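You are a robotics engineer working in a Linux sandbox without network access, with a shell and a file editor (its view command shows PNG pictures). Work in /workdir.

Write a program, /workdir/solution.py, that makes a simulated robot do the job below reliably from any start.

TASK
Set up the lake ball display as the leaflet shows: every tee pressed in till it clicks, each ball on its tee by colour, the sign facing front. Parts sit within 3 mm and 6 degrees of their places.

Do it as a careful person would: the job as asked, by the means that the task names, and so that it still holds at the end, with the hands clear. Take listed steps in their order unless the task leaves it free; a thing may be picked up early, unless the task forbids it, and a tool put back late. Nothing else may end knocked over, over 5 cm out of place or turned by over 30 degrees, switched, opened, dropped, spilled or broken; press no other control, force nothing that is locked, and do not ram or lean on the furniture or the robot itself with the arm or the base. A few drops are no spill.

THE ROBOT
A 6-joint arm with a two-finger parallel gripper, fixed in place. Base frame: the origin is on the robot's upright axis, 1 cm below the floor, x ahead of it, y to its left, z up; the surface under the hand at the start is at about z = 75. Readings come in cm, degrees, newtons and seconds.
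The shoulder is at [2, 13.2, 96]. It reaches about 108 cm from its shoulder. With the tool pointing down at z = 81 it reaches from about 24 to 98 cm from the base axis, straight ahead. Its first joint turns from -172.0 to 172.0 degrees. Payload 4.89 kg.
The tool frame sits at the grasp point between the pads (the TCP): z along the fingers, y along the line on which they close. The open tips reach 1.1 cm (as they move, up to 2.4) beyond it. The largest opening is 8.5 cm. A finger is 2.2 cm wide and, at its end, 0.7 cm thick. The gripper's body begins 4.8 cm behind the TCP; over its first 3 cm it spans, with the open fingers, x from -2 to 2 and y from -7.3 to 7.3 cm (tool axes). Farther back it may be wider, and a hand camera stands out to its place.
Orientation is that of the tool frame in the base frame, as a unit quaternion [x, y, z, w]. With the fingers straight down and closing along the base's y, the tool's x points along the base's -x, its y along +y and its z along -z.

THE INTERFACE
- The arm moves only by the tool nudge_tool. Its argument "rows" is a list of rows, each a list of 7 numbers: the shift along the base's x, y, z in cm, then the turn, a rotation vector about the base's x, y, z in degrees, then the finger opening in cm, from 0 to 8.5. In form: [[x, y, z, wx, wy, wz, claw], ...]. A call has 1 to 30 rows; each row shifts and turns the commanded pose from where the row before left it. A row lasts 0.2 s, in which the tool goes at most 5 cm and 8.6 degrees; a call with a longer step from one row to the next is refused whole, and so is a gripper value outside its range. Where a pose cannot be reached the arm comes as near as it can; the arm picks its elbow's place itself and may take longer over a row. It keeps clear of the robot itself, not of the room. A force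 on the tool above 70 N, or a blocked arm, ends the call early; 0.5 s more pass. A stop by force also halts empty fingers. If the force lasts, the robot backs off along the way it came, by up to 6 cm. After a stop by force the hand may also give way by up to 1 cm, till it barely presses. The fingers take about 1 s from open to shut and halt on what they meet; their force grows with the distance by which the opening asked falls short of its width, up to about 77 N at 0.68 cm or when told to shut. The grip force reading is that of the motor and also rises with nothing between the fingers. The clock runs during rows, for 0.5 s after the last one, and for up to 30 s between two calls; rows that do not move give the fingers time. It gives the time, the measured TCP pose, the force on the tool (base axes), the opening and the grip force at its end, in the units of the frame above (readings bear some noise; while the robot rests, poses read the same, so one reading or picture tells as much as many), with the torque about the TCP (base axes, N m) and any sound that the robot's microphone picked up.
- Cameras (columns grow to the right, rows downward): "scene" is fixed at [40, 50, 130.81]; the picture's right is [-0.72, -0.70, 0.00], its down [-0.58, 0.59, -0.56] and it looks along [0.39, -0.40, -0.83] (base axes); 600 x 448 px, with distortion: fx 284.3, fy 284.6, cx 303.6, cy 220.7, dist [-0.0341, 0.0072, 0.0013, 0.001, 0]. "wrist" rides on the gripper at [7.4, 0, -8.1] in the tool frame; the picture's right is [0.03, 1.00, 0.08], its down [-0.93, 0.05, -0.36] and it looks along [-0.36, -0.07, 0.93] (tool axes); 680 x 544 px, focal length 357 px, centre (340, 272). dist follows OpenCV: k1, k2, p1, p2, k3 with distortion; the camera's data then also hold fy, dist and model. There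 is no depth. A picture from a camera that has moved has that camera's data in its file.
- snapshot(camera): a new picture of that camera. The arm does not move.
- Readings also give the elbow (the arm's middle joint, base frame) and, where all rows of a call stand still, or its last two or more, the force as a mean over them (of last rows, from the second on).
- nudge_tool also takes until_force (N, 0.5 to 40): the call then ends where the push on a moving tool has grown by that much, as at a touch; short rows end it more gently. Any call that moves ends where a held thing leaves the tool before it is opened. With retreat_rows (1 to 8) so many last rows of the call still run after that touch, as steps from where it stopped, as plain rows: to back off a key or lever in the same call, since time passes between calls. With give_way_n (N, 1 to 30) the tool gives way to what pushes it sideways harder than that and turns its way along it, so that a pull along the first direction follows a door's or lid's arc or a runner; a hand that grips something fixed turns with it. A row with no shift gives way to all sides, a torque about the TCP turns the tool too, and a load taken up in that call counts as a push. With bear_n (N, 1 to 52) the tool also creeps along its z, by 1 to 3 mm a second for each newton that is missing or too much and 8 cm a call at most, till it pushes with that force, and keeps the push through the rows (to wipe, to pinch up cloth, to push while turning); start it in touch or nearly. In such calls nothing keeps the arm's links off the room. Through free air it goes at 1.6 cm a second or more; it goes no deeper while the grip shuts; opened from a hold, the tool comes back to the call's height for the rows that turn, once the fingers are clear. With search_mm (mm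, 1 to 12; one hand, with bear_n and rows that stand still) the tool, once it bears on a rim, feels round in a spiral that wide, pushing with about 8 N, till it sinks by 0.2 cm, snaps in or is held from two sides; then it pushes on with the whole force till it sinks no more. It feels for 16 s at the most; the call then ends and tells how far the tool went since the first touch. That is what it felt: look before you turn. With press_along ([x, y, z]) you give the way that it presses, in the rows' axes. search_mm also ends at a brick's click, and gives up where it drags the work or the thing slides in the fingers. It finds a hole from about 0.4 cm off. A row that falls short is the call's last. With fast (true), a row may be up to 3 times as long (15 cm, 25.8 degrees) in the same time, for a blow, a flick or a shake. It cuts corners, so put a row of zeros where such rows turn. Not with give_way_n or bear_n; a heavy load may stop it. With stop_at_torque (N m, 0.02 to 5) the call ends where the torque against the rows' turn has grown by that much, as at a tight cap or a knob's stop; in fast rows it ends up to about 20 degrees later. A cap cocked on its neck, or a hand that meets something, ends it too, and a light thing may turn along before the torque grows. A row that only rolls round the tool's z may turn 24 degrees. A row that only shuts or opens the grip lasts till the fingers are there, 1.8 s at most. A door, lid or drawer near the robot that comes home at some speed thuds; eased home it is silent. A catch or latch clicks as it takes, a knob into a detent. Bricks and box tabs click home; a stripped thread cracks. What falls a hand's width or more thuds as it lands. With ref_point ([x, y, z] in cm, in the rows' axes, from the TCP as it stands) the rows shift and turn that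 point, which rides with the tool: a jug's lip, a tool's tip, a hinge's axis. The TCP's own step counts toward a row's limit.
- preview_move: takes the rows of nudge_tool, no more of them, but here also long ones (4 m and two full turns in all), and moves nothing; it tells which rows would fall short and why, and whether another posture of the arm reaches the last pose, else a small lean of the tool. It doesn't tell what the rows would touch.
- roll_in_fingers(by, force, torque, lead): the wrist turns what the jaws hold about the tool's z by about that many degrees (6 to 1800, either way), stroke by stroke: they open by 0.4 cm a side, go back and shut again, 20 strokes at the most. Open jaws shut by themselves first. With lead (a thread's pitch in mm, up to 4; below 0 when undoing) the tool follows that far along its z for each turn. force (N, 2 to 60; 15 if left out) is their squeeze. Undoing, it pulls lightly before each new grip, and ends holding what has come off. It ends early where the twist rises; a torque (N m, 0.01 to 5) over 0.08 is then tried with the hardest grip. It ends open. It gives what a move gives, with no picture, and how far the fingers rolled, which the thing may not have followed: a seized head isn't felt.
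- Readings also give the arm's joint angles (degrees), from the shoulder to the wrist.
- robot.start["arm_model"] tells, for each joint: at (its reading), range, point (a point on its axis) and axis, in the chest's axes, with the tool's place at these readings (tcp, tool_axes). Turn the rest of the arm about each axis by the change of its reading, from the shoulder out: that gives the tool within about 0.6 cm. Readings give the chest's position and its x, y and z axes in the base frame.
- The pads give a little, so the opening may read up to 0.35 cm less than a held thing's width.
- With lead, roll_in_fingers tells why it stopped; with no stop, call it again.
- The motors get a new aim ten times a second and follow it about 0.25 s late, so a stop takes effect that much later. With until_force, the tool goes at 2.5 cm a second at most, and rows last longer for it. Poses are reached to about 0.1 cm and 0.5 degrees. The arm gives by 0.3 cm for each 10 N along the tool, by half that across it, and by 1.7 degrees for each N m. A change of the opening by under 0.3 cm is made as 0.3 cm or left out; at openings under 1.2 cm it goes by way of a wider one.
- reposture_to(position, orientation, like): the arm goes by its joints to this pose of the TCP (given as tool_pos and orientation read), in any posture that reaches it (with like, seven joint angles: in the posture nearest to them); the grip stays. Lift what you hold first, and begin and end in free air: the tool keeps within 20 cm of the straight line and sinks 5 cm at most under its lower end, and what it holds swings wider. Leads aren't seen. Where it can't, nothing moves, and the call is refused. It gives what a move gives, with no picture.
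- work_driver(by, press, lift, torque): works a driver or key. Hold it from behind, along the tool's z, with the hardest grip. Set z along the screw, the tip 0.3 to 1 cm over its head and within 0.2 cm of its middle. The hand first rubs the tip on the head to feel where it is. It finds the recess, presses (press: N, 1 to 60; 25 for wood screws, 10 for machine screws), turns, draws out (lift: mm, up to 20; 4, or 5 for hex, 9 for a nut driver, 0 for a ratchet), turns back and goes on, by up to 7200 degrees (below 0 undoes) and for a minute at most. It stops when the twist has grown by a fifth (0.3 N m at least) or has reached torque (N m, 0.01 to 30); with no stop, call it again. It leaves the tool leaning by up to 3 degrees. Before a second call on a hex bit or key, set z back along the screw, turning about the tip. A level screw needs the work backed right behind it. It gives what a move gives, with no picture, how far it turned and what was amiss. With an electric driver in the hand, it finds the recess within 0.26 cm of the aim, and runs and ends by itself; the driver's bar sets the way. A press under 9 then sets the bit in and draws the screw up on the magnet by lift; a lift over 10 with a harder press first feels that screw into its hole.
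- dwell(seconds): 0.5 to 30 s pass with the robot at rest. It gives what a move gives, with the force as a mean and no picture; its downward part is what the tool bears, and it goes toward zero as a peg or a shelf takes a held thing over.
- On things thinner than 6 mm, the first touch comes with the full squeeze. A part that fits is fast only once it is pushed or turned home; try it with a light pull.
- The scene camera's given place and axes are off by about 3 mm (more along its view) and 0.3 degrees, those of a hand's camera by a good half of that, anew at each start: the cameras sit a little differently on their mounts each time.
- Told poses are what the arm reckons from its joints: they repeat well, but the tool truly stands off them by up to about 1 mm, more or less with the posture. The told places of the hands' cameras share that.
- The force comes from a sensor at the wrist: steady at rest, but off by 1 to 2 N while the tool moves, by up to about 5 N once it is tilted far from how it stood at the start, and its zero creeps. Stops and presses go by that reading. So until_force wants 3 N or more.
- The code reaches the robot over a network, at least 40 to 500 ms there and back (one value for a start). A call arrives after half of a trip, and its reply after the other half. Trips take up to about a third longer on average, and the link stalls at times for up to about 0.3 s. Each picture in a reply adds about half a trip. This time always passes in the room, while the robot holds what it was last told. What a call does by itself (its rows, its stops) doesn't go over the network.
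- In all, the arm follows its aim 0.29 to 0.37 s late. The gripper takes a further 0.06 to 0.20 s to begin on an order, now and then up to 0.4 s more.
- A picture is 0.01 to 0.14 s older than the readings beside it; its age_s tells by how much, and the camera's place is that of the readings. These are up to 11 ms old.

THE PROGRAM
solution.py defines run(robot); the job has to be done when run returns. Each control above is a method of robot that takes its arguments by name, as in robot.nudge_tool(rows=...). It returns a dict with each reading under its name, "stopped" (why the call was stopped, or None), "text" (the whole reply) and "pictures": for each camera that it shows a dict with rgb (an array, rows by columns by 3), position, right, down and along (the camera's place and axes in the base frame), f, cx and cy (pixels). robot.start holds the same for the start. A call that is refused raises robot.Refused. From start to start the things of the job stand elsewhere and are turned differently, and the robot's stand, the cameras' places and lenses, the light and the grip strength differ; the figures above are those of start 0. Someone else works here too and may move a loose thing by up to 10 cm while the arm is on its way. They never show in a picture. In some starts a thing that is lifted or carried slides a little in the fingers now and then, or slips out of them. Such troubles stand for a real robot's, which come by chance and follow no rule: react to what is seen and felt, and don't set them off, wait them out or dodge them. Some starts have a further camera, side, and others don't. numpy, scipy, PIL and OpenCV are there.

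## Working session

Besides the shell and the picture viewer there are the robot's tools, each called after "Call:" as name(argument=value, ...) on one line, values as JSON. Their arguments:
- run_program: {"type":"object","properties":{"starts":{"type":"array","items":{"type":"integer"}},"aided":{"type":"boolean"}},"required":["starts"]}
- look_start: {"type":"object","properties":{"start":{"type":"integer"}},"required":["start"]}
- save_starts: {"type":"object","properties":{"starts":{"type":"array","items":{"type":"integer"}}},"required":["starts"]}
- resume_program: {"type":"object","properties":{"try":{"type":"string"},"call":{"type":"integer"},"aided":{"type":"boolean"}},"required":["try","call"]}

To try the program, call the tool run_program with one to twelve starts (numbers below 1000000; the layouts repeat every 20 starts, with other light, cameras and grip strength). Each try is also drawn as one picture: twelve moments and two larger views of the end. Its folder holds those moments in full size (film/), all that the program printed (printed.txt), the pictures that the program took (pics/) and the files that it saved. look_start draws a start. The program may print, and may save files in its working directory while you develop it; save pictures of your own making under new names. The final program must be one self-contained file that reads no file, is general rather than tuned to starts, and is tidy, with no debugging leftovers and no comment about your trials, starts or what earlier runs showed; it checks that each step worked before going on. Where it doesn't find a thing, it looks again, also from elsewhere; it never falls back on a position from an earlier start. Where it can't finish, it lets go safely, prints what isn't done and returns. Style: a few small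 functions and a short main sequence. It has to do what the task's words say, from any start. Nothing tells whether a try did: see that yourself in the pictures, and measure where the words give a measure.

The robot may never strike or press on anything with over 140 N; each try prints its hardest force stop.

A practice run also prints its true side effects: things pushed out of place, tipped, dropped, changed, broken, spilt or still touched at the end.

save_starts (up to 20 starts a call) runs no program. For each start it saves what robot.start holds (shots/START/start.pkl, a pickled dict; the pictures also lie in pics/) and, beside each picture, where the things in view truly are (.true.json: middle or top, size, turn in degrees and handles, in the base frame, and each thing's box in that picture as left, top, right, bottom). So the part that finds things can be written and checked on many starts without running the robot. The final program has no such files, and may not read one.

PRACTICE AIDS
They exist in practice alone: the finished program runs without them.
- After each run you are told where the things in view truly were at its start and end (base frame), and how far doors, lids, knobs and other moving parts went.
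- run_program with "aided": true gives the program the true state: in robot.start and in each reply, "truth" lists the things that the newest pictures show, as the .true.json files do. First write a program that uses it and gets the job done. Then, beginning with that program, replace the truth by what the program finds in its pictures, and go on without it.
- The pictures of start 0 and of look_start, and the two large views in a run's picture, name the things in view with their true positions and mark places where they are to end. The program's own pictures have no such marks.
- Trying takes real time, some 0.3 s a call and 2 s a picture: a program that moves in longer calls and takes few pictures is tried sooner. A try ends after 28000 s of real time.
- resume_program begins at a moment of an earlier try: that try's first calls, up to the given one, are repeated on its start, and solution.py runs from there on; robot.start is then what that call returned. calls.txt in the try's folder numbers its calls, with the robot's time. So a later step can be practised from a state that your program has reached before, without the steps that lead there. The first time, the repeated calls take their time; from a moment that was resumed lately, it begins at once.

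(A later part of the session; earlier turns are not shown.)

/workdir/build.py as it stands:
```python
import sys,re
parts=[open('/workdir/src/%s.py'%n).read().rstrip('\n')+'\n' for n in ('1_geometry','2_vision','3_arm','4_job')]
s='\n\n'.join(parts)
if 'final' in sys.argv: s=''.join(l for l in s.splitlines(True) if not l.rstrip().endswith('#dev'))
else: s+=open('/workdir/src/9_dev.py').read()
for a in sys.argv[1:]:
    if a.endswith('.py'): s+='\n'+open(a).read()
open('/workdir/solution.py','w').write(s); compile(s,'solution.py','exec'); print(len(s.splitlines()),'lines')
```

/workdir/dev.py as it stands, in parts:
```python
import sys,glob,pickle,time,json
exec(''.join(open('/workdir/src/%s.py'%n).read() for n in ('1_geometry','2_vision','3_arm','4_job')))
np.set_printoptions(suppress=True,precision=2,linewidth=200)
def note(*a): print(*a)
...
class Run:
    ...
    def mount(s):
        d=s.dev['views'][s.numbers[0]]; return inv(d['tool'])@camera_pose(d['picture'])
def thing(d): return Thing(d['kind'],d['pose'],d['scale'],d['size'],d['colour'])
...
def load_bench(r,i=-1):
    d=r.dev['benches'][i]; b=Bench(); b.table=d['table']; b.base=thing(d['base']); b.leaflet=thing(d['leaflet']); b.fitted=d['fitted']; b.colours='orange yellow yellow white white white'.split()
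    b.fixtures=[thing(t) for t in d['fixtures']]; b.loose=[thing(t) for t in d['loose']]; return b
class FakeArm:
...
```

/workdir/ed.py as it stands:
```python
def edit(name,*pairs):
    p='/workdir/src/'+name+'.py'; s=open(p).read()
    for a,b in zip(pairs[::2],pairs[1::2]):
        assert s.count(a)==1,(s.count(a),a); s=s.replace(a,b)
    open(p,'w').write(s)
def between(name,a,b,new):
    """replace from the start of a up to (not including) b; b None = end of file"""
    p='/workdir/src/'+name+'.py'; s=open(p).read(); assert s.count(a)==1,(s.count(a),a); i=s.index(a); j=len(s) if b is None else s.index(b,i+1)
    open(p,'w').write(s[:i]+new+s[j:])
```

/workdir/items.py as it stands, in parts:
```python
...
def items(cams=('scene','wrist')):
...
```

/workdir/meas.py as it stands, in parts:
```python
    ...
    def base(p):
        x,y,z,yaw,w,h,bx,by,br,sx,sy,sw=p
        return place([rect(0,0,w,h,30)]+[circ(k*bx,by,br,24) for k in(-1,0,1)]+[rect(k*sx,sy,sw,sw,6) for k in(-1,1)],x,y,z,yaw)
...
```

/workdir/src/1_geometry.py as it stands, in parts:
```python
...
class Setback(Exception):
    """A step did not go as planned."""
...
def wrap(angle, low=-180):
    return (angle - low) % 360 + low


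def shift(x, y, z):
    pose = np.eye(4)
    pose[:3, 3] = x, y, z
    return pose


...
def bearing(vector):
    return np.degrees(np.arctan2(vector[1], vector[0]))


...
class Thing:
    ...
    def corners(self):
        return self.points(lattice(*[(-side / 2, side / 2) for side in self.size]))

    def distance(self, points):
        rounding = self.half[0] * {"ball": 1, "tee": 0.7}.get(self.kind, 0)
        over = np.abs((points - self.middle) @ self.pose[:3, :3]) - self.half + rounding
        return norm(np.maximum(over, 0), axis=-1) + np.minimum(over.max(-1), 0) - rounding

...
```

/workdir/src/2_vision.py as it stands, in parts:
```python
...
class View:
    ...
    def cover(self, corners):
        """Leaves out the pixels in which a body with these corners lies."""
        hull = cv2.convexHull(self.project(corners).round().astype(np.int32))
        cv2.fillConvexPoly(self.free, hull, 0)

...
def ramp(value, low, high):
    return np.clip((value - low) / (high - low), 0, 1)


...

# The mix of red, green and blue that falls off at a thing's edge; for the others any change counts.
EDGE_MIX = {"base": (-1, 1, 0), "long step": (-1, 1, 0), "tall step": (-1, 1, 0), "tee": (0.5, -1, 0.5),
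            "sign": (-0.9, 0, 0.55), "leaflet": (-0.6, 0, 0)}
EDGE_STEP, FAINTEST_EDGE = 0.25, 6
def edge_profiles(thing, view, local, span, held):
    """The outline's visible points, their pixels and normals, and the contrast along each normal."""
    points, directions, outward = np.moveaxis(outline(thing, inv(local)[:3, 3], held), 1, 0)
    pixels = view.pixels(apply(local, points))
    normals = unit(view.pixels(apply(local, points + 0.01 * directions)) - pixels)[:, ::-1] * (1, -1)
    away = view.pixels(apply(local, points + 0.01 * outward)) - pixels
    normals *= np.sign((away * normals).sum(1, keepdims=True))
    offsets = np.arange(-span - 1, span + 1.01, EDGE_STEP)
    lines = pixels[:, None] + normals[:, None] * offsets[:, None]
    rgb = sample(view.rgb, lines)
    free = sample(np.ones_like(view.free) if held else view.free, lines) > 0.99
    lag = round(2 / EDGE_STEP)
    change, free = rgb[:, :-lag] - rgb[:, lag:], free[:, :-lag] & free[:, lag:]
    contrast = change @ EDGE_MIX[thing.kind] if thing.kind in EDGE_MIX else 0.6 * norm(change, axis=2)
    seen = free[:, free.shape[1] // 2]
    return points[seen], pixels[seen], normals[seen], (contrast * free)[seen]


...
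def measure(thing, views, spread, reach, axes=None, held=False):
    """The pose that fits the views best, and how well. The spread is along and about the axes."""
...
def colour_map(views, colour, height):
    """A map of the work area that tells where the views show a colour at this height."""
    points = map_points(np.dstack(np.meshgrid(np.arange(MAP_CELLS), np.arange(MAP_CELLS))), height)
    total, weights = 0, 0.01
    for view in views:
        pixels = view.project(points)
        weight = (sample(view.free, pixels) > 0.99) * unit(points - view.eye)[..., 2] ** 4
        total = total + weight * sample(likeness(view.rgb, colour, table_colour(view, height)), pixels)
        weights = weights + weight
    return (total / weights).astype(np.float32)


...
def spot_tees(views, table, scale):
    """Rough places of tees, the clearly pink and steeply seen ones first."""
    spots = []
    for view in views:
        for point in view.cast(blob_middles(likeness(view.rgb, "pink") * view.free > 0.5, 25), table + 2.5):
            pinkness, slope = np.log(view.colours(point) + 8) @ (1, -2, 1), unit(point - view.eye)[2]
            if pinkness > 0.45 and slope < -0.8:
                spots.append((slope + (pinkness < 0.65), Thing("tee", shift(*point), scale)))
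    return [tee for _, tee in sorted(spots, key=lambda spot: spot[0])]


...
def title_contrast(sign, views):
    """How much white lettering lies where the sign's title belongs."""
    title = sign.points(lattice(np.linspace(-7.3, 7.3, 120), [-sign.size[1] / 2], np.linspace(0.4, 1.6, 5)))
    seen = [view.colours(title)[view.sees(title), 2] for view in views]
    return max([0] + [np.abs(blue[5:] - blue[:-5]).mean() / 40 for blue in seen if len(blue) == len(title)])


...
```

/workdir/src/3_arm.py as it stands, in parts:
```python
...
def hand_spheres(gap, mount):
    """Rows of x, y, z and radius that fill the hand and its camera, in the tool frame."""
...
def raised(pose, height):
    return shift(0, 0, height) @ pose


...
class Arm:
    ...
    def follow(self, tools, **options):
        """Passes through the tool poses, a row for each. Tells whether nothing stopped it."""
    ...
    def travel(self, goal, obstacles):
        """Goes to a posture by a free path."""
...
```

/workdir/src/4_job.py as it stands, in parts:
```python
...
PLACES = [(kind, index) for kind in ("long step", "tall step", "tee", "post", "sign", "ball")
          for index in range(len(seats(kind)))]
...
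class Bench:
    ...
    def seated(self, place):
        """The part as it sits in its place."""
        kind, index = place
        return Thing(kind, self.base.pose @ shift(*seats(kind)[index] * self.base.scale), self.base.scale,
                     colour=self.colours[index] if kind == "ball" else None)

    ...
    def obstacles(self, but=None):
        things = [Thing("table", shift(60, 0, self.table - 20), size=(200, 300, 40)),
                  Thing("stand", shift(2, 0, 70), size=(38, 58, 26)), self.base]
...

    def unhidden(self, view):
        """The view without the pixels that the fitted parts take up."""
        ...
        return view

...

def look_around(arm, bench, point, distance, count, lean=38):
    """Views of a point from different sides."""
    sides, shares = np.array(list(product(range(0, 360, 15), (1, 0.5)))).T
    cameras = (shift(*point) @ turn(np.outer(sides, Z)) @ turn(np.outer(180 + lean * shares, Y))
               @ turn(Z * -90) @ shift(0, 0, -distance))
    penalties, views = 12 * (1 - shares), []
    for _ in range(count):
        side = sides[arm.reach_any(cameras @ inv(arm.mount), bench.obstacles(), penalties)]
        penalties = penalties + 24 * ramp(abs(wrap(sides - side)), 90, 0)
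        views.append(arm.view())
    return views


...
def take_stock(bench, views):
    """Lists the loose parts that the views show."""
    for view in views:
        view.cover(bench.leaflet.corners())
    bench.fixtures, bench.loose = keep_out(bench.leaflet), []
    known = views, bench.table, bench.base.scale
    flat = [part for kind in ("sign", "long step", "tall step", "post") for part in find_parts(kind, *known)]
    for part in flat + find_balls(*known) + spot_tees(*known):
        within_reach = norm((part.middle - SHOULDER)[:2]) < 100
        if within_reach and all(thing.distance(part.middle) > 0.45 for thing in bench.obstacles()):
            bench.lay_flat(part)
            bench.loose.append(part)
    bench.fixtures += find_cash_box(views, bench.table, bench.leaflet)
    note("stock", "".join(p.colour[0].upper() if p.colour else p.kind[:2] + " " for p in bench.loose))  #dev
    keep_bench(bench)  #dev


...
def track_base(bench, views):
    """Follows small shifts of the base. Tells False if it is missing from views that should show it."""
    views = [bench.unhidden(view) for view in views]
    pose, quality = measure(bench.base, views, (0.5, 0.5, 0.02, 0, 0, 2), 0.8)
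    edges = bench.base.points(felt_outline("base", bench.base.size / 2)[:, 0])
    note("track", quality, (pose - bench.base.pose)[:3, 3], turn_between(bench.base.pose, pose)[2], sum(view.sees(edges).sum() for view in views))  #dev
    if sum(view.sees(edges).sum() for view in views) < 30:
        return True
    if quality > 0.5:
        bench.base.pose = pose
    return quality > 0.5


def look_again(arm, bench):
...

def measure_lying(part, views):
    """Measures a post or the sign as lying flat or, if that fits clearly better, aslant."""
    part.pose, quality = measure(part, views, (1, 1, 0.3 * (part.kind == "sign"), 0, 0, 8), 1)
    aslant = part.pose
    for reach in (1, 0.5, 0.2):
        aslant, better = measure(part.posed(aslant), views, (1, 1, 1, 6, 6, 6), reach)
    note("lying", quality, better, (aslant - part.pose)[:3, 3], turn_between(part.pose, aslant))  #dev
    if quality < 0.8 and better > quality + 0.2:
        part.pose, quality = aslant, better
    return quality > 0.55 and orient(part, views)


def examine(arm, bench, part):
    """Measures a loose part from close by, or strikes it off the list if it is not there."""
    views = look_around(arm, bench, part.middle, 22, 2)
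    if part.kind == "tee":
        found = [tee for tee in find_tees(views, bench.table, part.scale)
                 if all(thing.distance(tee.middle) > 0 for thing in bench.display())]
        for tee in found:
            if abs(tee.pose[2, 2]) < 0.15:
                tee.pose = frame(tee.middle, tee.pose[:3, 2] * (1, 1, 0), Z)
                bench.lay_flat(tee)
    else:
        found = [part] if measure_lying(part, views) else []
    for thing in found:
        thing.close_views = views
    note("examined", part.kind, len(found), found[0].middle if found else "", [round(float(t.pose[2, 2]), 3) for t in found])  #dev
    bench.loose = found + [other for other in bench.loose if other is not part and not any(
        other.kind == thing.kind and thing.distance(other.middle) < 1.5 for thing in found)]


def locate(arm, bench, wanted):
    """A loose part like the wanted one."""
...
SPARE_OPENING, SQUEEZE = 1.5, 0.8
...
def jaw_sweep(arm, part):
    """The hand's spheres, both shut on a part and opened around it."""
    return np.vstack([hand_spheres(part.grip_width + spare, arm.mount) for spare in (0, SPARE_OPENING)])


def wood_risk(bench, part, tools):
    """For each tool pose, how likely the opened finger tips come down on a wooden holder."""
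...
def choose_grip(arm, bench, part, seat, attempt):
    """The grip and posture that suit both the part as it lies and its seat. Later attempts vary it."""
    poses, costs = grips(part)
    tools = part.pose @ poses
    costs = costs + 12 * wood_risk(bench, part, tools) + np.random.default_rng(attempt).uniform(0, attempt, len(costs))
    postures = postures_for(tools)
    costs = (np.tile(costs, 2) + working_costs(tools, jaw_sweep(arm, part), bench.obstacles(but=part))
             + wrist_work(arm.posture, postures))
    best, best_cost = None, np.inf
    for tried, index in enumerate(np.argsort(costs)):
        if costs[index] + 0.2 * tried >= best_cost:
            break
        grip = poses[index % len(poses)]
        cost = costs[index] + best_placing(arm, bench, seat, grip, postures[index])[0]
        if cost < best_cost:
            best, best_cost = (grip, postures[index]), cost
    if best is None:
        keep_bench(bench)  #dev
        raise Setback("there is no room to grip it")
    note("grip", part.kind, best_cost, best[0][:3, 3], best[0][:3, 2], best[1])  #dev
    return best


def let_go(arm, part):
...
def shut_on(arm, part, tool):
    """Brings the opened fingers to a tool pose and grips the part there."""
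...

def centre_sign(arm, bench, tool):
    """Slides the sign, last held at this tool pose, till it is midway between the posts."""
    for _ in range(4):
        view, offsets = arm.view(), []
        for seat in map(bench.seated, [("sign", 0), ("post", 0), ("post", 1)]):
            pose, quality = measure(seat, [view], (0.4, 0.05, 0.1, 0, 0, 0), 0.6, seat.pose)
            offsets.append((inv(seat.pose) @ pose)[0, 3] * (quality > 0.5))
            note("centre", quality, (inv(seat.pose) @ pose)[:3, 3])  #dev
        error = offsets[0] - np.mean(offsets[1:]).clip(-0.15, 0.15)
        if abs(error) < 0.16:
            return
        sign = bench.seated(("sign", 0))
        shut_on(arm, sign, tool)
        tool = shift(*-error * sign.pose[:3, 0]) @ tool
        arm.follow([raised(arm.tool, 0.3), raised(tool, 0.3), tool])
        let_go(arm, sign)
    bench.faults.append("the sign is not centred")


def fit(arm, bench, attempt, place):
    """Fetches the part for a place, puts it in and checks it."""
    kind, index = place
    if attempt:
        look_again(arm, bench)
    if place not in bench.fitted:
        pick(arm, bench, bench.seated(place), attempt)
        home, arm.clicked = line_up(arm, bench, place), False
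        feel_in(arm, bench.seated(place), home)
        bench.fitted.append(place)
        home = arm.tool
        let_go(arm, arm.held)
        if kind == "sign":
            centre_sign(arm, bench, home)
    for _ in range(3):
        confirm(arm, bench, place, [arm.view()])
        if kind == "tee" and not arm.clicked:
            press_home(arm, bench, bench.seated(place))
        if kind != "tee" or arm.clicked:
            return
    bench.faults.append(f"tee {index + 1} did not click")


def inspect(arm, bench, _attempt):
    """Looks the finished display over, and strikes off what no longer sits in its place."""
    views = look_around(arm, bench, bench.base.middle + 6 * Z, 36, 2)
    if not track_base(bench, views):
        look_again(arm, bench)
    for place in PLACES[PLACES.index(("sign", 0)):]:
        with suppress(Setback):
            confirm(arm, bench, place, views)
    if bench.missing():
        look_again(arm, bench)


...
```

```bash
cd /workdir; ls runs | tail -30
```

```text
008_start104
008_start109
008_start111
008_start112
008_start113
009_start0
010_start0
011_start1
011_start10
011_start111
011_start13
011_start2
011_start3
011_start4
011_start5
011_start6
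011_start7
011_start8
011_start9
012_start2
013_start2
014_start2
015_start2
016_start2
016_start3
016_start5
017_start1
017_start111
017_start13
017_start7
```

```bash
cd /workdir && python rep.py 016 017; grep -n "centre\|sign" runs/017_start13/log.txt runs/017_start1/log.txt runs/017_start7/log.txt | cut -c1-220
```

```text
runs/017_start13/log.txt:102:[283] examined sign 1 [53.58 -9.65 74.52] [-0.0]
runs/017_start13/log.txt:103:[283] grip sign 5.92 [-0.48 -1.36  0.  ] [ 0.5   0.87 -0.  ] [ 53.41  -9.2   75.88 -18.51 114.04  50.58]
runs/017_start13/log.txt:111:[304] centre 0.58 [0.02 0.14 0.08]
runs/017_start13/log.txt:112:[304] centre 0.97 [-0.13  0.02  0.13]
runs/017_start13/log.txt:113:[304] centre 0.57 [-0.28  0.01  0.03]
runs/017_start13/log.txt:115:[310] centre 0.6 [-0.13  0.13  0.06]
runs/017_start13/log.txt:116:[310] centre 0.98 [-0.12  0.01  0.11]
runs/017_start13/log.txt:117:[310] centre 0.63 [-0.17  0.03  0.02]
runs/017_start13/log.txt:118:[311] check ('sign', 0) [(0.61, array([ 0.07, -0.22,  0.06]))]
runs/017_start13/log.txt:162:[399] check ('sign', 0) [(0.97, array([ 0.14, -0.02, -0.06])), (0.69, array([ 0.14,  0.02, -0.05]))]
runs/017_start1/log.txt:86:[206] examined sign 1 [ 41.19 -13.18  75.28] [-0.0]
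runs/017_start1/log.txt:87:[206] grip sign 7.26 [-0.   -1.03  0.  ] [ 0.  1. -0.] [ 41.19 -13.18  76.31   0.    90.    31.87]
runs/017_start1/log.txt:93:[221] centre 0.87 [ 0.03  0.03 -0.01]
runs/017_start1/log.txt:94:[221] centre 1.0 [-0.06 -0.01  0.01]
runs/017_start1/log.txt:95:[221] centre 0.68 [-0.04  0.   -0.01]
runs/017_start1/log.txt:96:[222] check ('sign', 0) [(0.85, array([ 0.03,  0.04, -0.01]))]
runs/017_start1/log.txt:140:[312] check ('sign', 0) [(0.51, array([ 0.07, -0.04, -0.11])), (0.47, array([-0.01, -0.01, -0.01]))]
runs/017_start7/log.txt:89:[240] examined sign 1 [35.38 -3.77 76.31] [0.0]
runs/017_start7/log.txt:90:[240] grip sign 10.03 [-0.49 -1.39  0.  ] [ 0.5   0.87 -0.  ] [  35.46   -4.25   77.69   26.32   75.06 -152.47]
runs/017_start7/log.txt:96:[254] centre 0.92 [ 0.    0.06 -0.05]
runs/017_start7/log.txt:97:[254] centre 1.0 [-0.17  0.   -0.02]
runs/017_start7/log.txt:98:[254] centre 0.49 [-0.24  0.01 -0.  ]
runs/017_start7/log.txt:99:[255] check ('sign', 0) [(0.92, array([-0.08, -0.  , -0.05]))]
runs/017_start7/log.txt:143:[343] check ('sign', 0) [(0.75, array([ 0.01,  0.09, -0.  ])), (0.75, array([ 0.04,  0.03, -0.1 ]))]Traceback (most recent call last):
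  File "/workdir/rep.py", line 4, in <module>
    L=open(d+'/log.txt').read().splitlines(); out=[]; odd=[]; n=0; kind=''; F=[]
      ~~~~^^^^^^^^^^^^^^
FileNotFoundError: [Errno 2] No such file or directory: 'runs/016_start2/log.txt'
```

```bash
cd /workdir && ls runs/017_start13 && python - <<'E'
from dev import *
r=Run('017_start13')
t=r.dev['views'][r.numbers[-1]]['truth']
for x in t: print({k:v for k,v in x.items() if k not in('box',)})
E
```

```text
calls.txt
dev.pkl
film
film.png
log.txt
moves.txt
pics
printed.txt
solution.py
{'name': 'display base', 'centre': [61.3, 19.8, 75.1], 'size': [24.8, 20.0, 3.7], 'yaw': 176.0, 'tilt': 0, 'foot_top_z': [73.2, 76.9]}
{'name': 'long step', 'centre': [61.4, 21.5, 76.5], 'size': [16.2, 5.0, 2.1], 'yaw': 176.0, 'tilt': 0, 'foot_top_z': [75.5, 77.6]}
{'name': 'tall step', 'centre': [61.1, 16.0, 77.6], 'size': [8.6, 5.0, 4.2], 'yaw': 177.0, 'tilt': 0, 'foot_top_z': [75.5, 79.7]}
{'name': 'sample ball', 'centre': [61.8, 26.9, 79.9], 'size': [4.1, 4.1, 4.1], 'yaw': -113.0, 'tilt': 42, 'foot_top_z': [76.9, 82.8]}
{'name': 'sample ball', 'centre': [54.2, 27.4, 79.9], 'size': [4.1, 4.1, 4.1], 'yaw': -73.0, 'tilt': 41, 'foot_top_z': [76.9, 82.8]}
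{'name': 'sample ball', 'centre': [69.4, 26.4, 79.9], 'size': [4.1, 4.1, 4.1], 'yaw': -120.0, 'tilt': 43, 'foot_top_z': [77.0, 82.7]}
{'name': 'sample ball', 'centre': [57.6, 21.8, 81.9], 'size': [4.1, 4.1, 4.1], 'yaw': -113.0, 'tilt': 41, 'foot_top_z': [78.9, 85.0]}
{'name': 'sample ball', 'centre': [65.2, 21.3, 81.9], 'size': [4.1, 4.1, 4.1], 'yaw': -86.0, 'tilt': 44, 'foot_top_z': [79.0, 84.9]}
{'name': 'sample ball', 'centre': [61.1, 16.0, 84.0], 'size': [4.1, 4.1, 4.1], 'yaw': -7.0, 'tilt': 33, 'foot_top_z': [81.2, 86.9]}
{'name': 'sign post', 'centre': [68.9, 11.1, 81.2], 'size': [1.5, 1.5, 14.8], 'yaw': -3.0, 'tilt': 0, 'foot_top_z': [73.9, 88.6]}
{'name': 'sign post', 'centre': [52.7, 12.1, 81.2], 'size': [1.5, 1.5, 14.8], 'yaw': 176.0, 'tilt': 0, 'foot_top_z': [73.9, 88.6]}
{'name': 'price sign', 'centre': [61.0, 11.7, 88.9], 'size': [20.0, 0.6, 5.3], 'yaw': 176.0, 'tilt': 0, 'foot_top_z': [86.2, 91.6]}
{'name': 'castle tee', 'centre': [54.2, 27.4, 75.9], 'size': [1.3, 1.3, 3.9], 'yaw': -88.0, 'tilt': 0, 'foot_top_z': [74.0, 77.9]}
{'name': 'castle tee', 'centre': [57.6, 21.8, 78.0], 'size': [1.3, 1.3, 3.9], 'yaw': 47.0, 'tilt': 0, 'foot_top_z': [76.1, 80.0]}
{'name': 'sign rest', 'centre': [53.1, -9.8, 73.8], 'size': [15.9, 7.4, 1.1], 'yaw': -98.0, 'tilt': 0, 'foot_top_z': [73.2, 74.3]}
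{'name': 'tee block', 'centre': [42.7, 42.7, 74.2], 'size': [11.8, 8.0, 1.9], 'yaw': -85.0, 'tilt': 0, 'foot_top_z': [73.2, 75.1]}
```

```bash
cd /workdir && python rep.py 017; for s in 1 7 13; do echo; grep -h "track\|grip\|touch" runs/017_start$s/log.txt | awk '{ if ($2=="grip") printf "\n%s %s: ", $1,$3; else if ($2=="track") {$1="";$2=""; printf "T%s ", $0} else printf "." }' | sed 's/  */ /g' | cut -c1-150; done
```

```text
017_start1 grip 18 lo1 ta6 te1 te1 te1 te1 te1/10 te1 po1 po1 si1C ba1 ba1 ba1 ba1 ba1 ba1 [312] cpu 36.42
     [238] check ('ball', 0) [(0.53, ([ 0.04,0.05, -0.]))]
     [312] check ('sign', 0) [(0.51, ([ 0.07, -0.04, -0.11])), (0.47, ([-0.01, -0.01, -0.01]))]
017_start111 grip 20 lo1 ta1 te1/26 te1/25 te1/26 te1/25 te1/26 [272] cpu 77.24
     [28] in hand 0.84 [-0.02  0.01  0.74] [-0.12 -0.11 -0.37] 0.76 lo
     [112] SETBACK fit ('tee', 3) there is no room to grip it
     [172] SETBACK fit ('tee', 5) there is no room to grip it
     [192] SETBACK fit ('tee', 5) there is no room to grip it
     [212] SETBACK fit ('tee', 5) there is no room to grip it
     [232] SETBACK fit ('tee', 5) there is no room to grip it
     [252] SETBACK fit ('tee', 5) there is no room to grip it
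     [272] SETBACK fit ('tee', 5) there is no room to grip it
017_start13 grip 42 lo1 ta1 te1/46 te1/45 te1/37 te1/36 te1/25 te0 te1/38 po1 po1 si3CC ba1 ba1 ba1 ba1 ba1 ba1 [399] cpu 61.67
     [159] SETBACK fit ('tee', 5) there is no room to grip it
     [179] SETBACK fit ('tee', 5) there is no room to grip it
     [202] SETBACK fit ('tee', 5) it is no longer where it was
     [292] in hand 0.59 [-0.27  0.02  0.4 ] [ 0.35 -0.33 -0.11] 0.46 si
     [325] check ('ball', 0) [(0.52, ([-0.08, -0.03,0.04]))]
017_start7 grip 65 lo1 ta1 te1/48 te1/48 te1/49 te1/36 te1/48 te1/46 po1 po4 si1C ba1 ba1 ba1 ba1 ba1 ba1 [343] cpu 32.22


[21] long: T 0.94 [0.01 0.04 0.02] 0.02 111 .
[35] tall: T 1.0 [-0.01 -0.01 -0.01] -0.02 163 ......
[72] tee: T 1.0 [ 0.02 -0.05 0. ] -0.02 156 .
[86] tee: T 1.0 [-0. 0. -0.01] -0.02 140 .
[100] tee: T 1.0 [-0.01 -0.03 0.01] -0.0 134 .
[114] tee: T 1.0 [0.01 0.01 0. ] 0.04 93 .
[128] tee: T 1.0 [ 0.02 -0.01 -0. ] -0.09 96 .
[151] tee: T 0.97 [-0.05 0.04 -0.01] -0.03 95 .
[169] post: T 0.94 [-0.05 -0.05 -0. ] 0.08 54 .
[188] post: T 0.93 [0.08 0.16 0. ] -0.12 104 .
[206] sign: T 0.0 [0. 0. 0.] 0.0 0 .
[222] ball: T 1.0 [-0.02 -0.13 -0. ] 0.08 42 .
[238] ball: T 1.0 [-0.03 -0.01 0. ] -0.12 41 .
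[252] ball: T 1.0 [0.04 0.06 0. ] 0.17 42 .
[266] ball: T 1.0 [ 0. -0.06 0. ] -0.05 46 .
[280] ball: T 0.84 [-0.01 0.02 0. ] -0.07 21 .
[294] ball: T 1.0 [ 0.01 0.04 -0. ] -0.08 28 .T 1.0 [ 0.01 0.06 -0.01] -0.04 180 


[21] long: T 1.0 [-0.02 0. 0.01] 0.01 150 .
[35] tall: T 1.0 [ 0.01 -0.01 0.01] 0.09 149 .
[53] tee: T 1.0 [ 0.01 0.03 -0. ] 0.0 176 .
[75] tee: T 1.0 [-0. 0.02 0.01] 0.03 192 .
[97] tee: T 1.0 [ 0.01 -0.02 -0.01] 0.02 191 .
[119] tee: T 1.0 [0.01 0.02 0.01] 0.02 102 .
[144] tee: T 1.0 [ 0. -0.02 0. ] 0.01 114 .
[166] tee: T 1.0 [-0.01 0.01 -0. ] -0.03 70 .
[192] post: T 1.0 [0.04 0.03 0. ] 0.1 71 .
[211] post: T 0.98 [-0.01 0.08 -0. ] -0.06 43 ....
[240] sign: T 0.36 [ 0. 0. -0.] 0.05 9 .
[255] ball: T 1.0 [-0.02 -0.09 -0. ] -0.02 44 .
[269] ball: T 1.0 [-0.01 -0. 0. ] -0.07 64 .
[283] ball: T 1.0 [ 0.02 -0.02 -0.01] 0.07 92 .
[297] ball: T 1.0 [-0.03 0.01 -0. ] -0.02 59 .
[311] ball: T 1.0 [ 0.02 -0.01 -0. ] 0.0 68 .
[325] ball: T 1.0 [ 0. 0.05 -0. ] 0.03 40 .T 1.0 [ 0.04 -0.01 -0.02] -0.05 147 


[21] long: T 1.0 [-0.01 -0.01 0.01] -0.06 132 .
[35] tall: T 1.0 [ 0.01 0.03 -0. ] 0.06 143 .
[53] tee: T 1.0 [ 0.01 -0.05 -0.01] 0.03 152 .
[75] tee: T 0.99 [-0.01 0.01 0.01] 0.01 178 .
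[97] tee: T 0.99 [0.01 0.01 0. ] -0.02 173 .
[118] tee: T 1.0 [-0. -0. 0.02] 0.0 96 .
[139] tee: T 1.0 [ 0. 0. -0.01] 0.04 103 ..T 1.0 [ 0.01 0.04 -0.03] -0.02 579 T 1.0 [-0.03 -0.02 -0.01] -0.05 423 .T 1.0 [ 0.02 0.01 -0.04] 0.04 616 T
[199] tee: T 1.0 [ 0.01 0. -0.01] 0.04 593 T 1.0 [-0.03 -0.01 0.03] -0.03 423 
[222] tee: T 0.9 [0.02 0.08 0. ] -0.02 139 .
[247] post: T 1.0 [ 0.02 -0.15 -0.01] 0.1 59 .
[265] post: T 1.0 [-0.04 0.11 -0. ] -0.02 86 .
[283] sign: T 0.36 [-0.01 -0.16 0. ] -0.07 8 ...
[311] ball: T 1.0 [ 0.04 -0.04 0. ] -0.09 43 .
[325] ball: T 1.0 [-0.02 -0.02 0.01] -0.01 60 .
[339] ball: T 1.0 [-0.01 0.03 -0. ] 0.0 92 .
[353] ball: T 1.0 [ 0. -0.01 0.01] 0.01 67 .
[367] ball: T 1.0 [-0.01 0.02 -0.01] 0.04 56 .
[381] ball: T 1.0 [ 0.04 0.01 -0. ] -0.03 54 .T 1.0 [-0.04 -0.02 -0.01] -0.02 198 
```

```bash
cd /workdir && awk -F'[][]' '$2>=35 && $2<=70' runs/017_start1/log.txt | cut -c1-200; echo; awk -F'[][]' '$2>=211 && $2<=238' runs/017_start7/log.txt | cut -c1-200; echo; awk -F'[][]' '$2>=283 && $2<=305' runs/017_start13/log.txt | cut -c1-200;  echo; awk -F'[][]' '$2>=199 && $2<=246' runs/017_start13/log.txt | cut -c1-200
```

```text
[35] check ('long step', 0) [(0.89, array([-0.  , -0.01, -0.07]))]
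[35] grip tall step 10.93 [0.26 0.   2.62] [-0.26  0.   -0.97] [  28.89  -11.43   78.64  178.43 -104.92   83.91]
[40] relook 0.96 [ 0.01 -0.01  0.  ] 0.11
[42] gap 5.08 5.08 [1.3, 2.5, -0.5] 22.9
[47] in hand 0.77 [-0.1   0.03  0.17] [-0.08 -0.41 -0.04] 0.23
[47] track 1.0 [-0.01 -0.01 -0.01] -0.02 163
[50] touch [ 0.03 -0.01  1.43] [0.8, 0.8, -1.5]
[53] touch [-0.18  0.04  1.57] [0.6, 1.1, -0.3]
[56] touch [0.03 0.01 1.45] [-0.2, 0.7, -0.5]
[59] touch [ 0.02 -0.1   1.4 ] [0.4, 2.0, -1.6]
[62] touch [-0.08  0.21  1.54] [0.3, 1.1, -0.6]
[65] touch [-0.08 -0.08  0.08] [0.1, 1.3, -0.8]
[68] check ('tall step', 0) [(0.96, array([-0.  , -0.05, -0.12]))]

[211] lying 0.96 0.95 [-0.01 -0.01 -0.02] [-0.08  0.5  -0.22]
[211] examined post 1 [ 63.93 -15.98  75.63] [0.0]
[211] grip post 3.4 [0.   1.95 0.95] [-0.   -0.71 -0.71] [ 63.17 -16.55  77.58  -6.11  45.33 -81.34]
[214] relook 1.0 [-0.05 -0.08  0.  ] 0.01
[216] gap 1.48 1.48 [-2.4, -0.1, -0.8] 65.6
[219] in hand 0.73 [0.01 0.03 0.06] [-0.07  0.01 -0.01] 0.06
[219] track 0.98 [-0.01  0.08 -0.  ] -0.06 43
[222] touch [-0.03  0.06  1.49] [1.1, -0.4, 2.6]
[225] touch [-0.17 -0.07  1.48] [0.6, -0.9, 2.8]
[228] touch [0.17 0.06 1.48] [0.7, -0.6, 2.0]
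[231] touch [ 0.01 -0.12 -0.1 ] [1.1, -0.5, 1.7]
[234] check ('post', 1) [(0.9, array([ 0.05, -0.11, -0.  ]))]

[283] lying 0.87 0.88 [-0.   -0.01 -0.01] [ 0.27 -0.28 -0.04]
[283] examined sign 1 [53.58 -9.65 74.52] [-0.0]
[283] grip sign 5.92 [-0.48 -1.36  0.  ] [ 0.5   0.87 -0.  ] [ 53.41  -9.2   75.88 -18.51 114.04  50.58]
[286] relook 1.0 [ 0.03 -0.    0.  ] -0.08
[288] gap 5.33 5.32 [0.5, -0.8, 0.1] 42.9
[292] in hand 0.59 [-0.27  0.02  0.4 ] [ 0.35 -0.33 -0.11] 0.46
[292] track 0.36 [-0.01 -0.16  0.  ] -0.07 8
[295] touch [-0.03  0.03  2.4 ] [-2.3, -1.1, 4.2]
[298] touch [0.05 0.11 2.46] [-1.9, -1.6, 2.8]
[301] touch [-0.05 -0.13  0.09] [-1.3, -1.5, 2.7]
[304] centre 0.58 [0.02 0.14 0.08]
[304] centre 0.97 [-0.13  0.02  0.13]
[304] centre 0.57 [-0.28  0.01  0.03]

[199] examined tee 1 [44.76 52.41 73.85] [0.0]
[199] grip tee 18.06 [2.2 0.  2.6] [-0.71  0.   -0.71] [46.98 51.04 76.05 28.13 53.31 48.17]
[202] relook 0.0 [0. 0. 0.] 0.0
[202] SETBACK fit ('tee', 5) it is no longer where it was
[214] track 1.0 [ 0.01  0.   -0.01] 0.04 593
[218] track 1.0 [-0.03 -0.01  0.03] -0.03 423
[218] stock si po po WYYWWOte 
[222] examined tee 1 [45.71 61.95 73.85] [0.0]
[222] grip tee 11.7 [2.05 0.   2.6 ] [-0.71  0.   -0.71] [ 46.73  59.56  75.9   -7.47  45.49 100.59]
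[225] relook 0.79 [0.01 0.03 0.  ] 0.0
[227] gap 1.25 1.24 [-2.8, 0.8, 1.0] 49.1
[230] in hand 0.52 [-0.04 -0.01  0.1 ] [ 0.02 -0.02 -0.02] 0.1
[230] track 0.9 [0.02 0.08 0.  ] -0.02 139
[233] touch [-0.01 -0.02  0.1 ] [-0.1, -1.0, 1.5]
[236] check ('tee', 5) [(0.94, array([ 0.06, -0.25,  0.03]))]
[242] pressed True [ 0.1   0.01 -0.03] [-6.2, -2.8, 38.3]
```

```bash
cd /workdir && grep -il "left the\|leaves\|slip" runs/*/moves.txt runs/*/printed.txt runs/*/log.txt 2>/dev/null; grep -ih "left the\|slip" runs/01[1-7]*/printed.txt runs/*/log.txt | cut -c1-220 | head -20
```

```text
runs/011_start111/moves.txt
runs/011_start13/moves.txt
runs/011_start111/printed.txt
runs/011_start13/printed.txt
[263] !! stopped in row 5: the held thing left the tool; the commanded pose is now the measured one
[263] SETBACK sign 0 it slipped out of the fingers
[27] !! stopped in row 6: the held thing left the tool; the commanded pose is now the measured one
[27] SETBACK long step 0 it slipped out of the fingers
```

```bash
cd /workdir && python dev.py 017_start1 -2 -1
```

```text
(no output)
```

View /workdir/v/a.png

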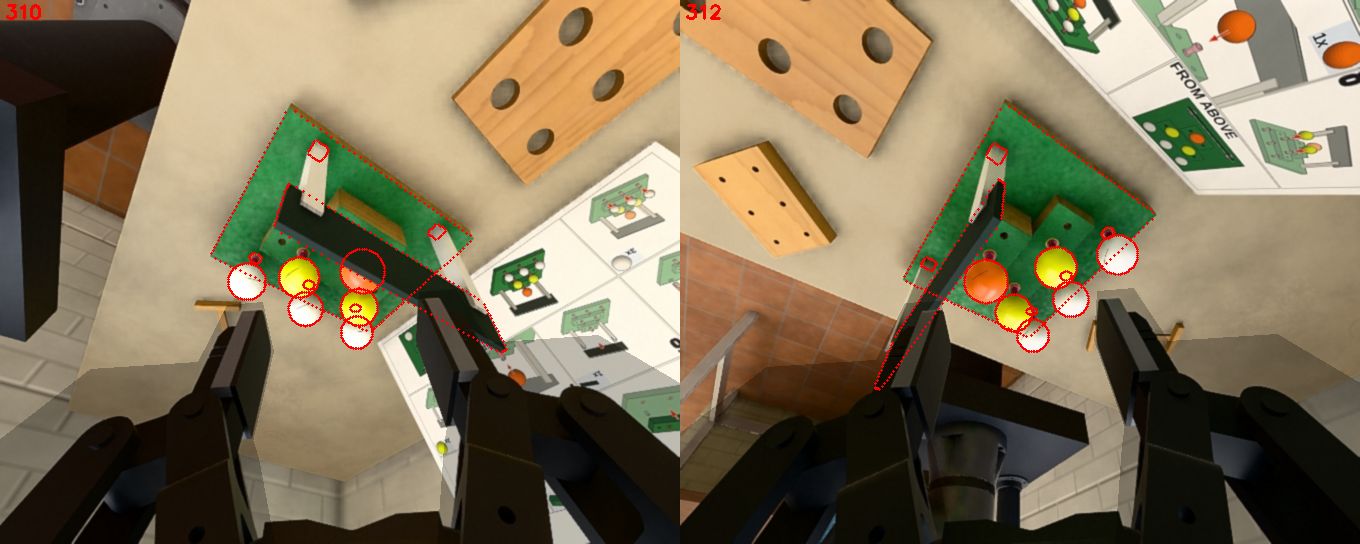

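```bash
cd /workdir && python - <<'E'
from ed import *
edit('2_vision',
'''# The mix of red, green and blue that falls off at a thing's edge; for the others any change counts.
EDGE_MIX = {"base": (-1, 1, 0), "long step": (-1, 1, 0), "tall step": (-1, 1, 0), "tee": (0.5, -1, 0.5),
            "sign": (-0.9, 0, 0.55), "leaflet": (-0.6, 0, 0)}''',
'''# The mixes of red, green and blue that fall off at a thing's edge; for the others any change counts.
EDGE_MIXES = {"base": [(-1, 1, 0)], "long step": [(-1, 1, 0)], "tall step": [(-1, 1, 0)],
              "tee": [(0.5, -1, 0.5)], "sign": [(-0.9, 0, 0.55), (1, -1, 0)], "leaflet": [(-0.6, 0, 0)]}''',
'''    contrast = change @ EDGE_MIX[thing.kind] if thing.kind in EDGE_MIX else 0.6 * norm(change, axis=2)
''','''    if thing.kind in EDGE_MIXES:
        contrast = np.max([change @ mix for mix in EDGE_MIXES[thing.kind]], axis=0)
    else:
        contrast = 0.6 * norm(change, axis=2)
''',
'25), table + 2.5):','25), table + 2.9):')
edit('4_job',
'''def look_around(arm, bench, point, distance, count, lean=38):
    """Views of a point from different sides."""''','''def look_around(arm, bench, point, distance, count, lean=38, front=None):
    """Views of a point from different sides; if it has a front, rather from there."""''',
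'''    penalties, views = 12 * (1 - shares), []
''','''    penalties, views = 12 * (1 - shares), []
    if front is not None:
        penalties += 20 * ramp(abs(wrap(sides - bearing(front))), 45, 135)
''',
'''    for view in views:
        view.cover(bench.leaflet.corners())
    bench.fixtures, bench.loose''','''    views = [bench.unhidden(view) for view in views]
    for view in views:
        view.cover(bench.leaflet.corners())
    bench.fixtures, bench.loose''',
'''    bench.fixtures += find_cash_box''','''    bench.loose.sort(key=lambda part: bench.base.distance(part.middle) > 1)  # what lies on the base goes first
    bench.fixtures += find_cash_box''',
'''    bench.loose = found + [other for other in bench.loose if other is not part and not any(
        other.kind == thing.kind and thing.distance(other.middle) < 1.5 for thing in found)]
''','''    bench.loose = found + [other for other in bench.loose if other is not part and not any(
        other.kind == thing.kind == "tee" and thing.distance(other.middle) < 2.6 for thing in found)]
''',
'''    """The hand's spheres, both shut on a part and opened around it."""
    return np.vstack([hand_spheres(part.grip_width + spare, arm.mount) for spare in (0, SPARE_OPENING)])
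''','''    """The hand's spheres, both shut on a part and opened around it, and some along the camera's sight."""
    sight = [(*share * arm.mount[:3, 3], 0.8) for share in (0.4, 0.55, 0.7, 0.85)]
    return np.vstack([sight] + [hand_spheres(part.grip_width + spare, arm.mount) for spare in (0, SPARE_OPENING)])
''',
'''    costs = costs + 12 * wood_risk(bench, part, tools) + np.random.default_rng(attempt).uniform(0, attempt, len(costs))
''','''    costs += 12 * wood_risk(bench, part, tools) + 8 * ramp(part.distance((tools @ arm.mount)[:, :3, 3]), 7, 4)
    costs += np.random.default_rng(attempt).uniform(0, attempt, len(costs))
''',
'''    views = look_around(arm, bench, bench.base.middle + 6 * Z, 36, 2)
    if not track_base(bench, views):
        look_again(arm, bench)
    for place in PLACES[''','''    if attempt:
        look_again(arm, bench)
    views = look_at_display(arm, bench)
    for place in PLACES[''',
'def inspect(arm, bench, _attempt):','def inspect(arm, bench, attempt):',
'''def measure_lying(''','''def look_at_display(arm, bench):
    views = look_around(arm, bench, bench.base.middle + 9 * Z, 33, 2, front=-bench.base.pose[:3, 1])
    if not track_base(bench, views):
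        raise Setback("the base is no longer where it was")
    return views


def measure_lying(''')
between('4_job','def centre_sign','def fit(','''def centre_sign(arm, bench, tool):
    """Slides the sign, last held at this tool pose, till it is midway between the posts."""
    ready = arm.posture
    for _ in range(4):
        views, sign = look_at_display(arm, bench), bench.seated(("sign", 0))
        pose, quality = measure(sign, views, (0.5, 0.05, 0.1, 0, 0, 0), 1, sign.pose)
        error = (inv(sign.pose) @ pose)[0, 3]
        note("centre", quality, (inv(sign.pose) @ pose)[:3, 3], title_contrast(sign, views))  #dev
        if quality < 0.45 or abs(error) < 0.16:
            return
        arm.travel(ready, bench.obstacles())
        shut_on(arm, sign, tool)
        tool = shift(*-error * sign.pose[:3, 0]) @ tool
        arm.follow([raised(arm.tool, 0.3), raised(tool, 0.3), tool])
        let_go(arm, sign)
    bench.faults.append("the sign is not centred")


''')
E
python build.py; python - <<'E'
import os; os.chdir('/workdir')
from dev import *
for n in ('017_start1','017_start7','017_start13','017_start111'):
    r=Run(n); b=load_bench(r,0); a=FakeArm(r)
    b.fitted=PLACES[:11]; b.loose=[p for p in b.loose if p.kind=='ball']
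    for pl in PLACES[11:]:
        seat=b.seated(pl); p=locate(a,b,seat); choose_grip(a,b,p,seat,0); b.loose.remove(p); b.fitted.append(pl)
E
```

```text
1536 lines
grip ball 2.3665690165877997 [0.   0.   1.15] [-0. -0. -1.] [61.49 45.93 77.71  0.   90.   -1.11]
grip ball 0.766132661203242 [0.   0.   1.15] [-0. -0. -1.] [ 59.09  32.92  77.76   0.    90.   -10.59]
grip ball 1.0419032208853203 [0.   0.   1.15] [-0. -0. -1.] [53.8  40.63 77.83  0.   90.   -1.96]
grip ball 0.5254934395140902 [-0.   -0.    1.15] [ 0.  0. -1.] [52.59 34.14 77.8  -0.   90.   -7.18]
grip ball 0.983859464055519 [0.   0.   1.15] [-0. -0. -1.] [60.3  39.4  77.77  0.   90.   -5.55]
grip ball 0.5862279388573616 [0.   0.   1.15] [-0. -0. -1.] [55.02 47.12 77.79  0.   90.    2.51]
grip ball 2.5746638829447575 [-0.    0.    1.18] [ 0.  0. -1.] [47.5  53.97 78.91 -0.   90.   41.09]
grip ball 1.17943395450442 [ 0.   -0.    1.18] [-0.  0. -1.] [46.99 44.95 78.84 -0.   90.   34.91]
grip ball 1.1313343562811364 [ 0.   -0.    1.18] [-0.  0. -1.] [56.   43.9  78.86 -0.   90.   29.66]
grip ball 0.4594730277518825 [0.   0.   1.18] [-0. -0. -1.] [51.25 39.92 78.81  0.   90.   -1.41]
grip ball 0.8841576641834213 [0.   0.   1.18] [-0. -0. -1.] [42.73 49.99 78.82  0.   90.   -3.78]
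grip ball 0.5942859733199074 [0.   0.   1.18] [-0. -0. -1.] [51.74 48.94 78.85  0.   90.   -9.6 ]
grip ball 2.186904938003474 [-0.   -0.    1.16] [ 0.  0. -1.] [67.92 55.99 77.13 -0.   90.    2.88]
grip ball 0.998080567521652 [0.   0.   1.16] [-0. -0. -1.] [ 61.05  49.84  77.16  -0.    90.   -13.24]
grip ball 0.9873410074225811 [0.   0.   1.16] [-0. -0. -1.] [ 67.3   43.1   77.1    0.    90.   -20.19]
grip ball 0.5544301694288325 [0.   0.   1.16] [-0. -0. -1.] [61.33 56.22 77.27 -0.   90.   -9.33]
grip ball 1.0031920134212684 [0.   0.   1.16] [-0. -0. -1.] [ 60.78  43.43  77.06   0.    90.   -17.64]
grip ball 0.6395031582414541 [0.   0.   1.16] [-0. -0. -1.] [67.62 49.54 77.1   0.   90.   14.04]
grip ball 2.261860993489738 [ 0.   -0.    1.15] [-0.  0. -1.] [74.27 44.35 78.39 -0.   90.   53.54]
grip ball 0.8339176194876187 [ 0.   -0.    1.15] [-0.  0. -1.] [69.6  36.24 78.48  0.   90.   49.13]
grip ball 0.7977573563818248 [ 0.   -0.    1.15] [-0.  0. -1.] [77.74 31.62 78.37 -0.   90.   43.94]
grip ball 0.5305209005738867 [0.   0.   1.15] [-0. -0. -1.] [71.37 29.87 78.35 -0.   90.   -1.19]
grip ball 0.8361641987242879 [0.   0.   1.15] [-0. -0. -1.] [67.86 42.6  78.37 -0.   90.    9.27]
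grip ball 0.4055283820636547 [0.   0.   1.15] [-0. -0. -1.] [75.97 37.98 78.42  0.   90.    3.8 ]
```

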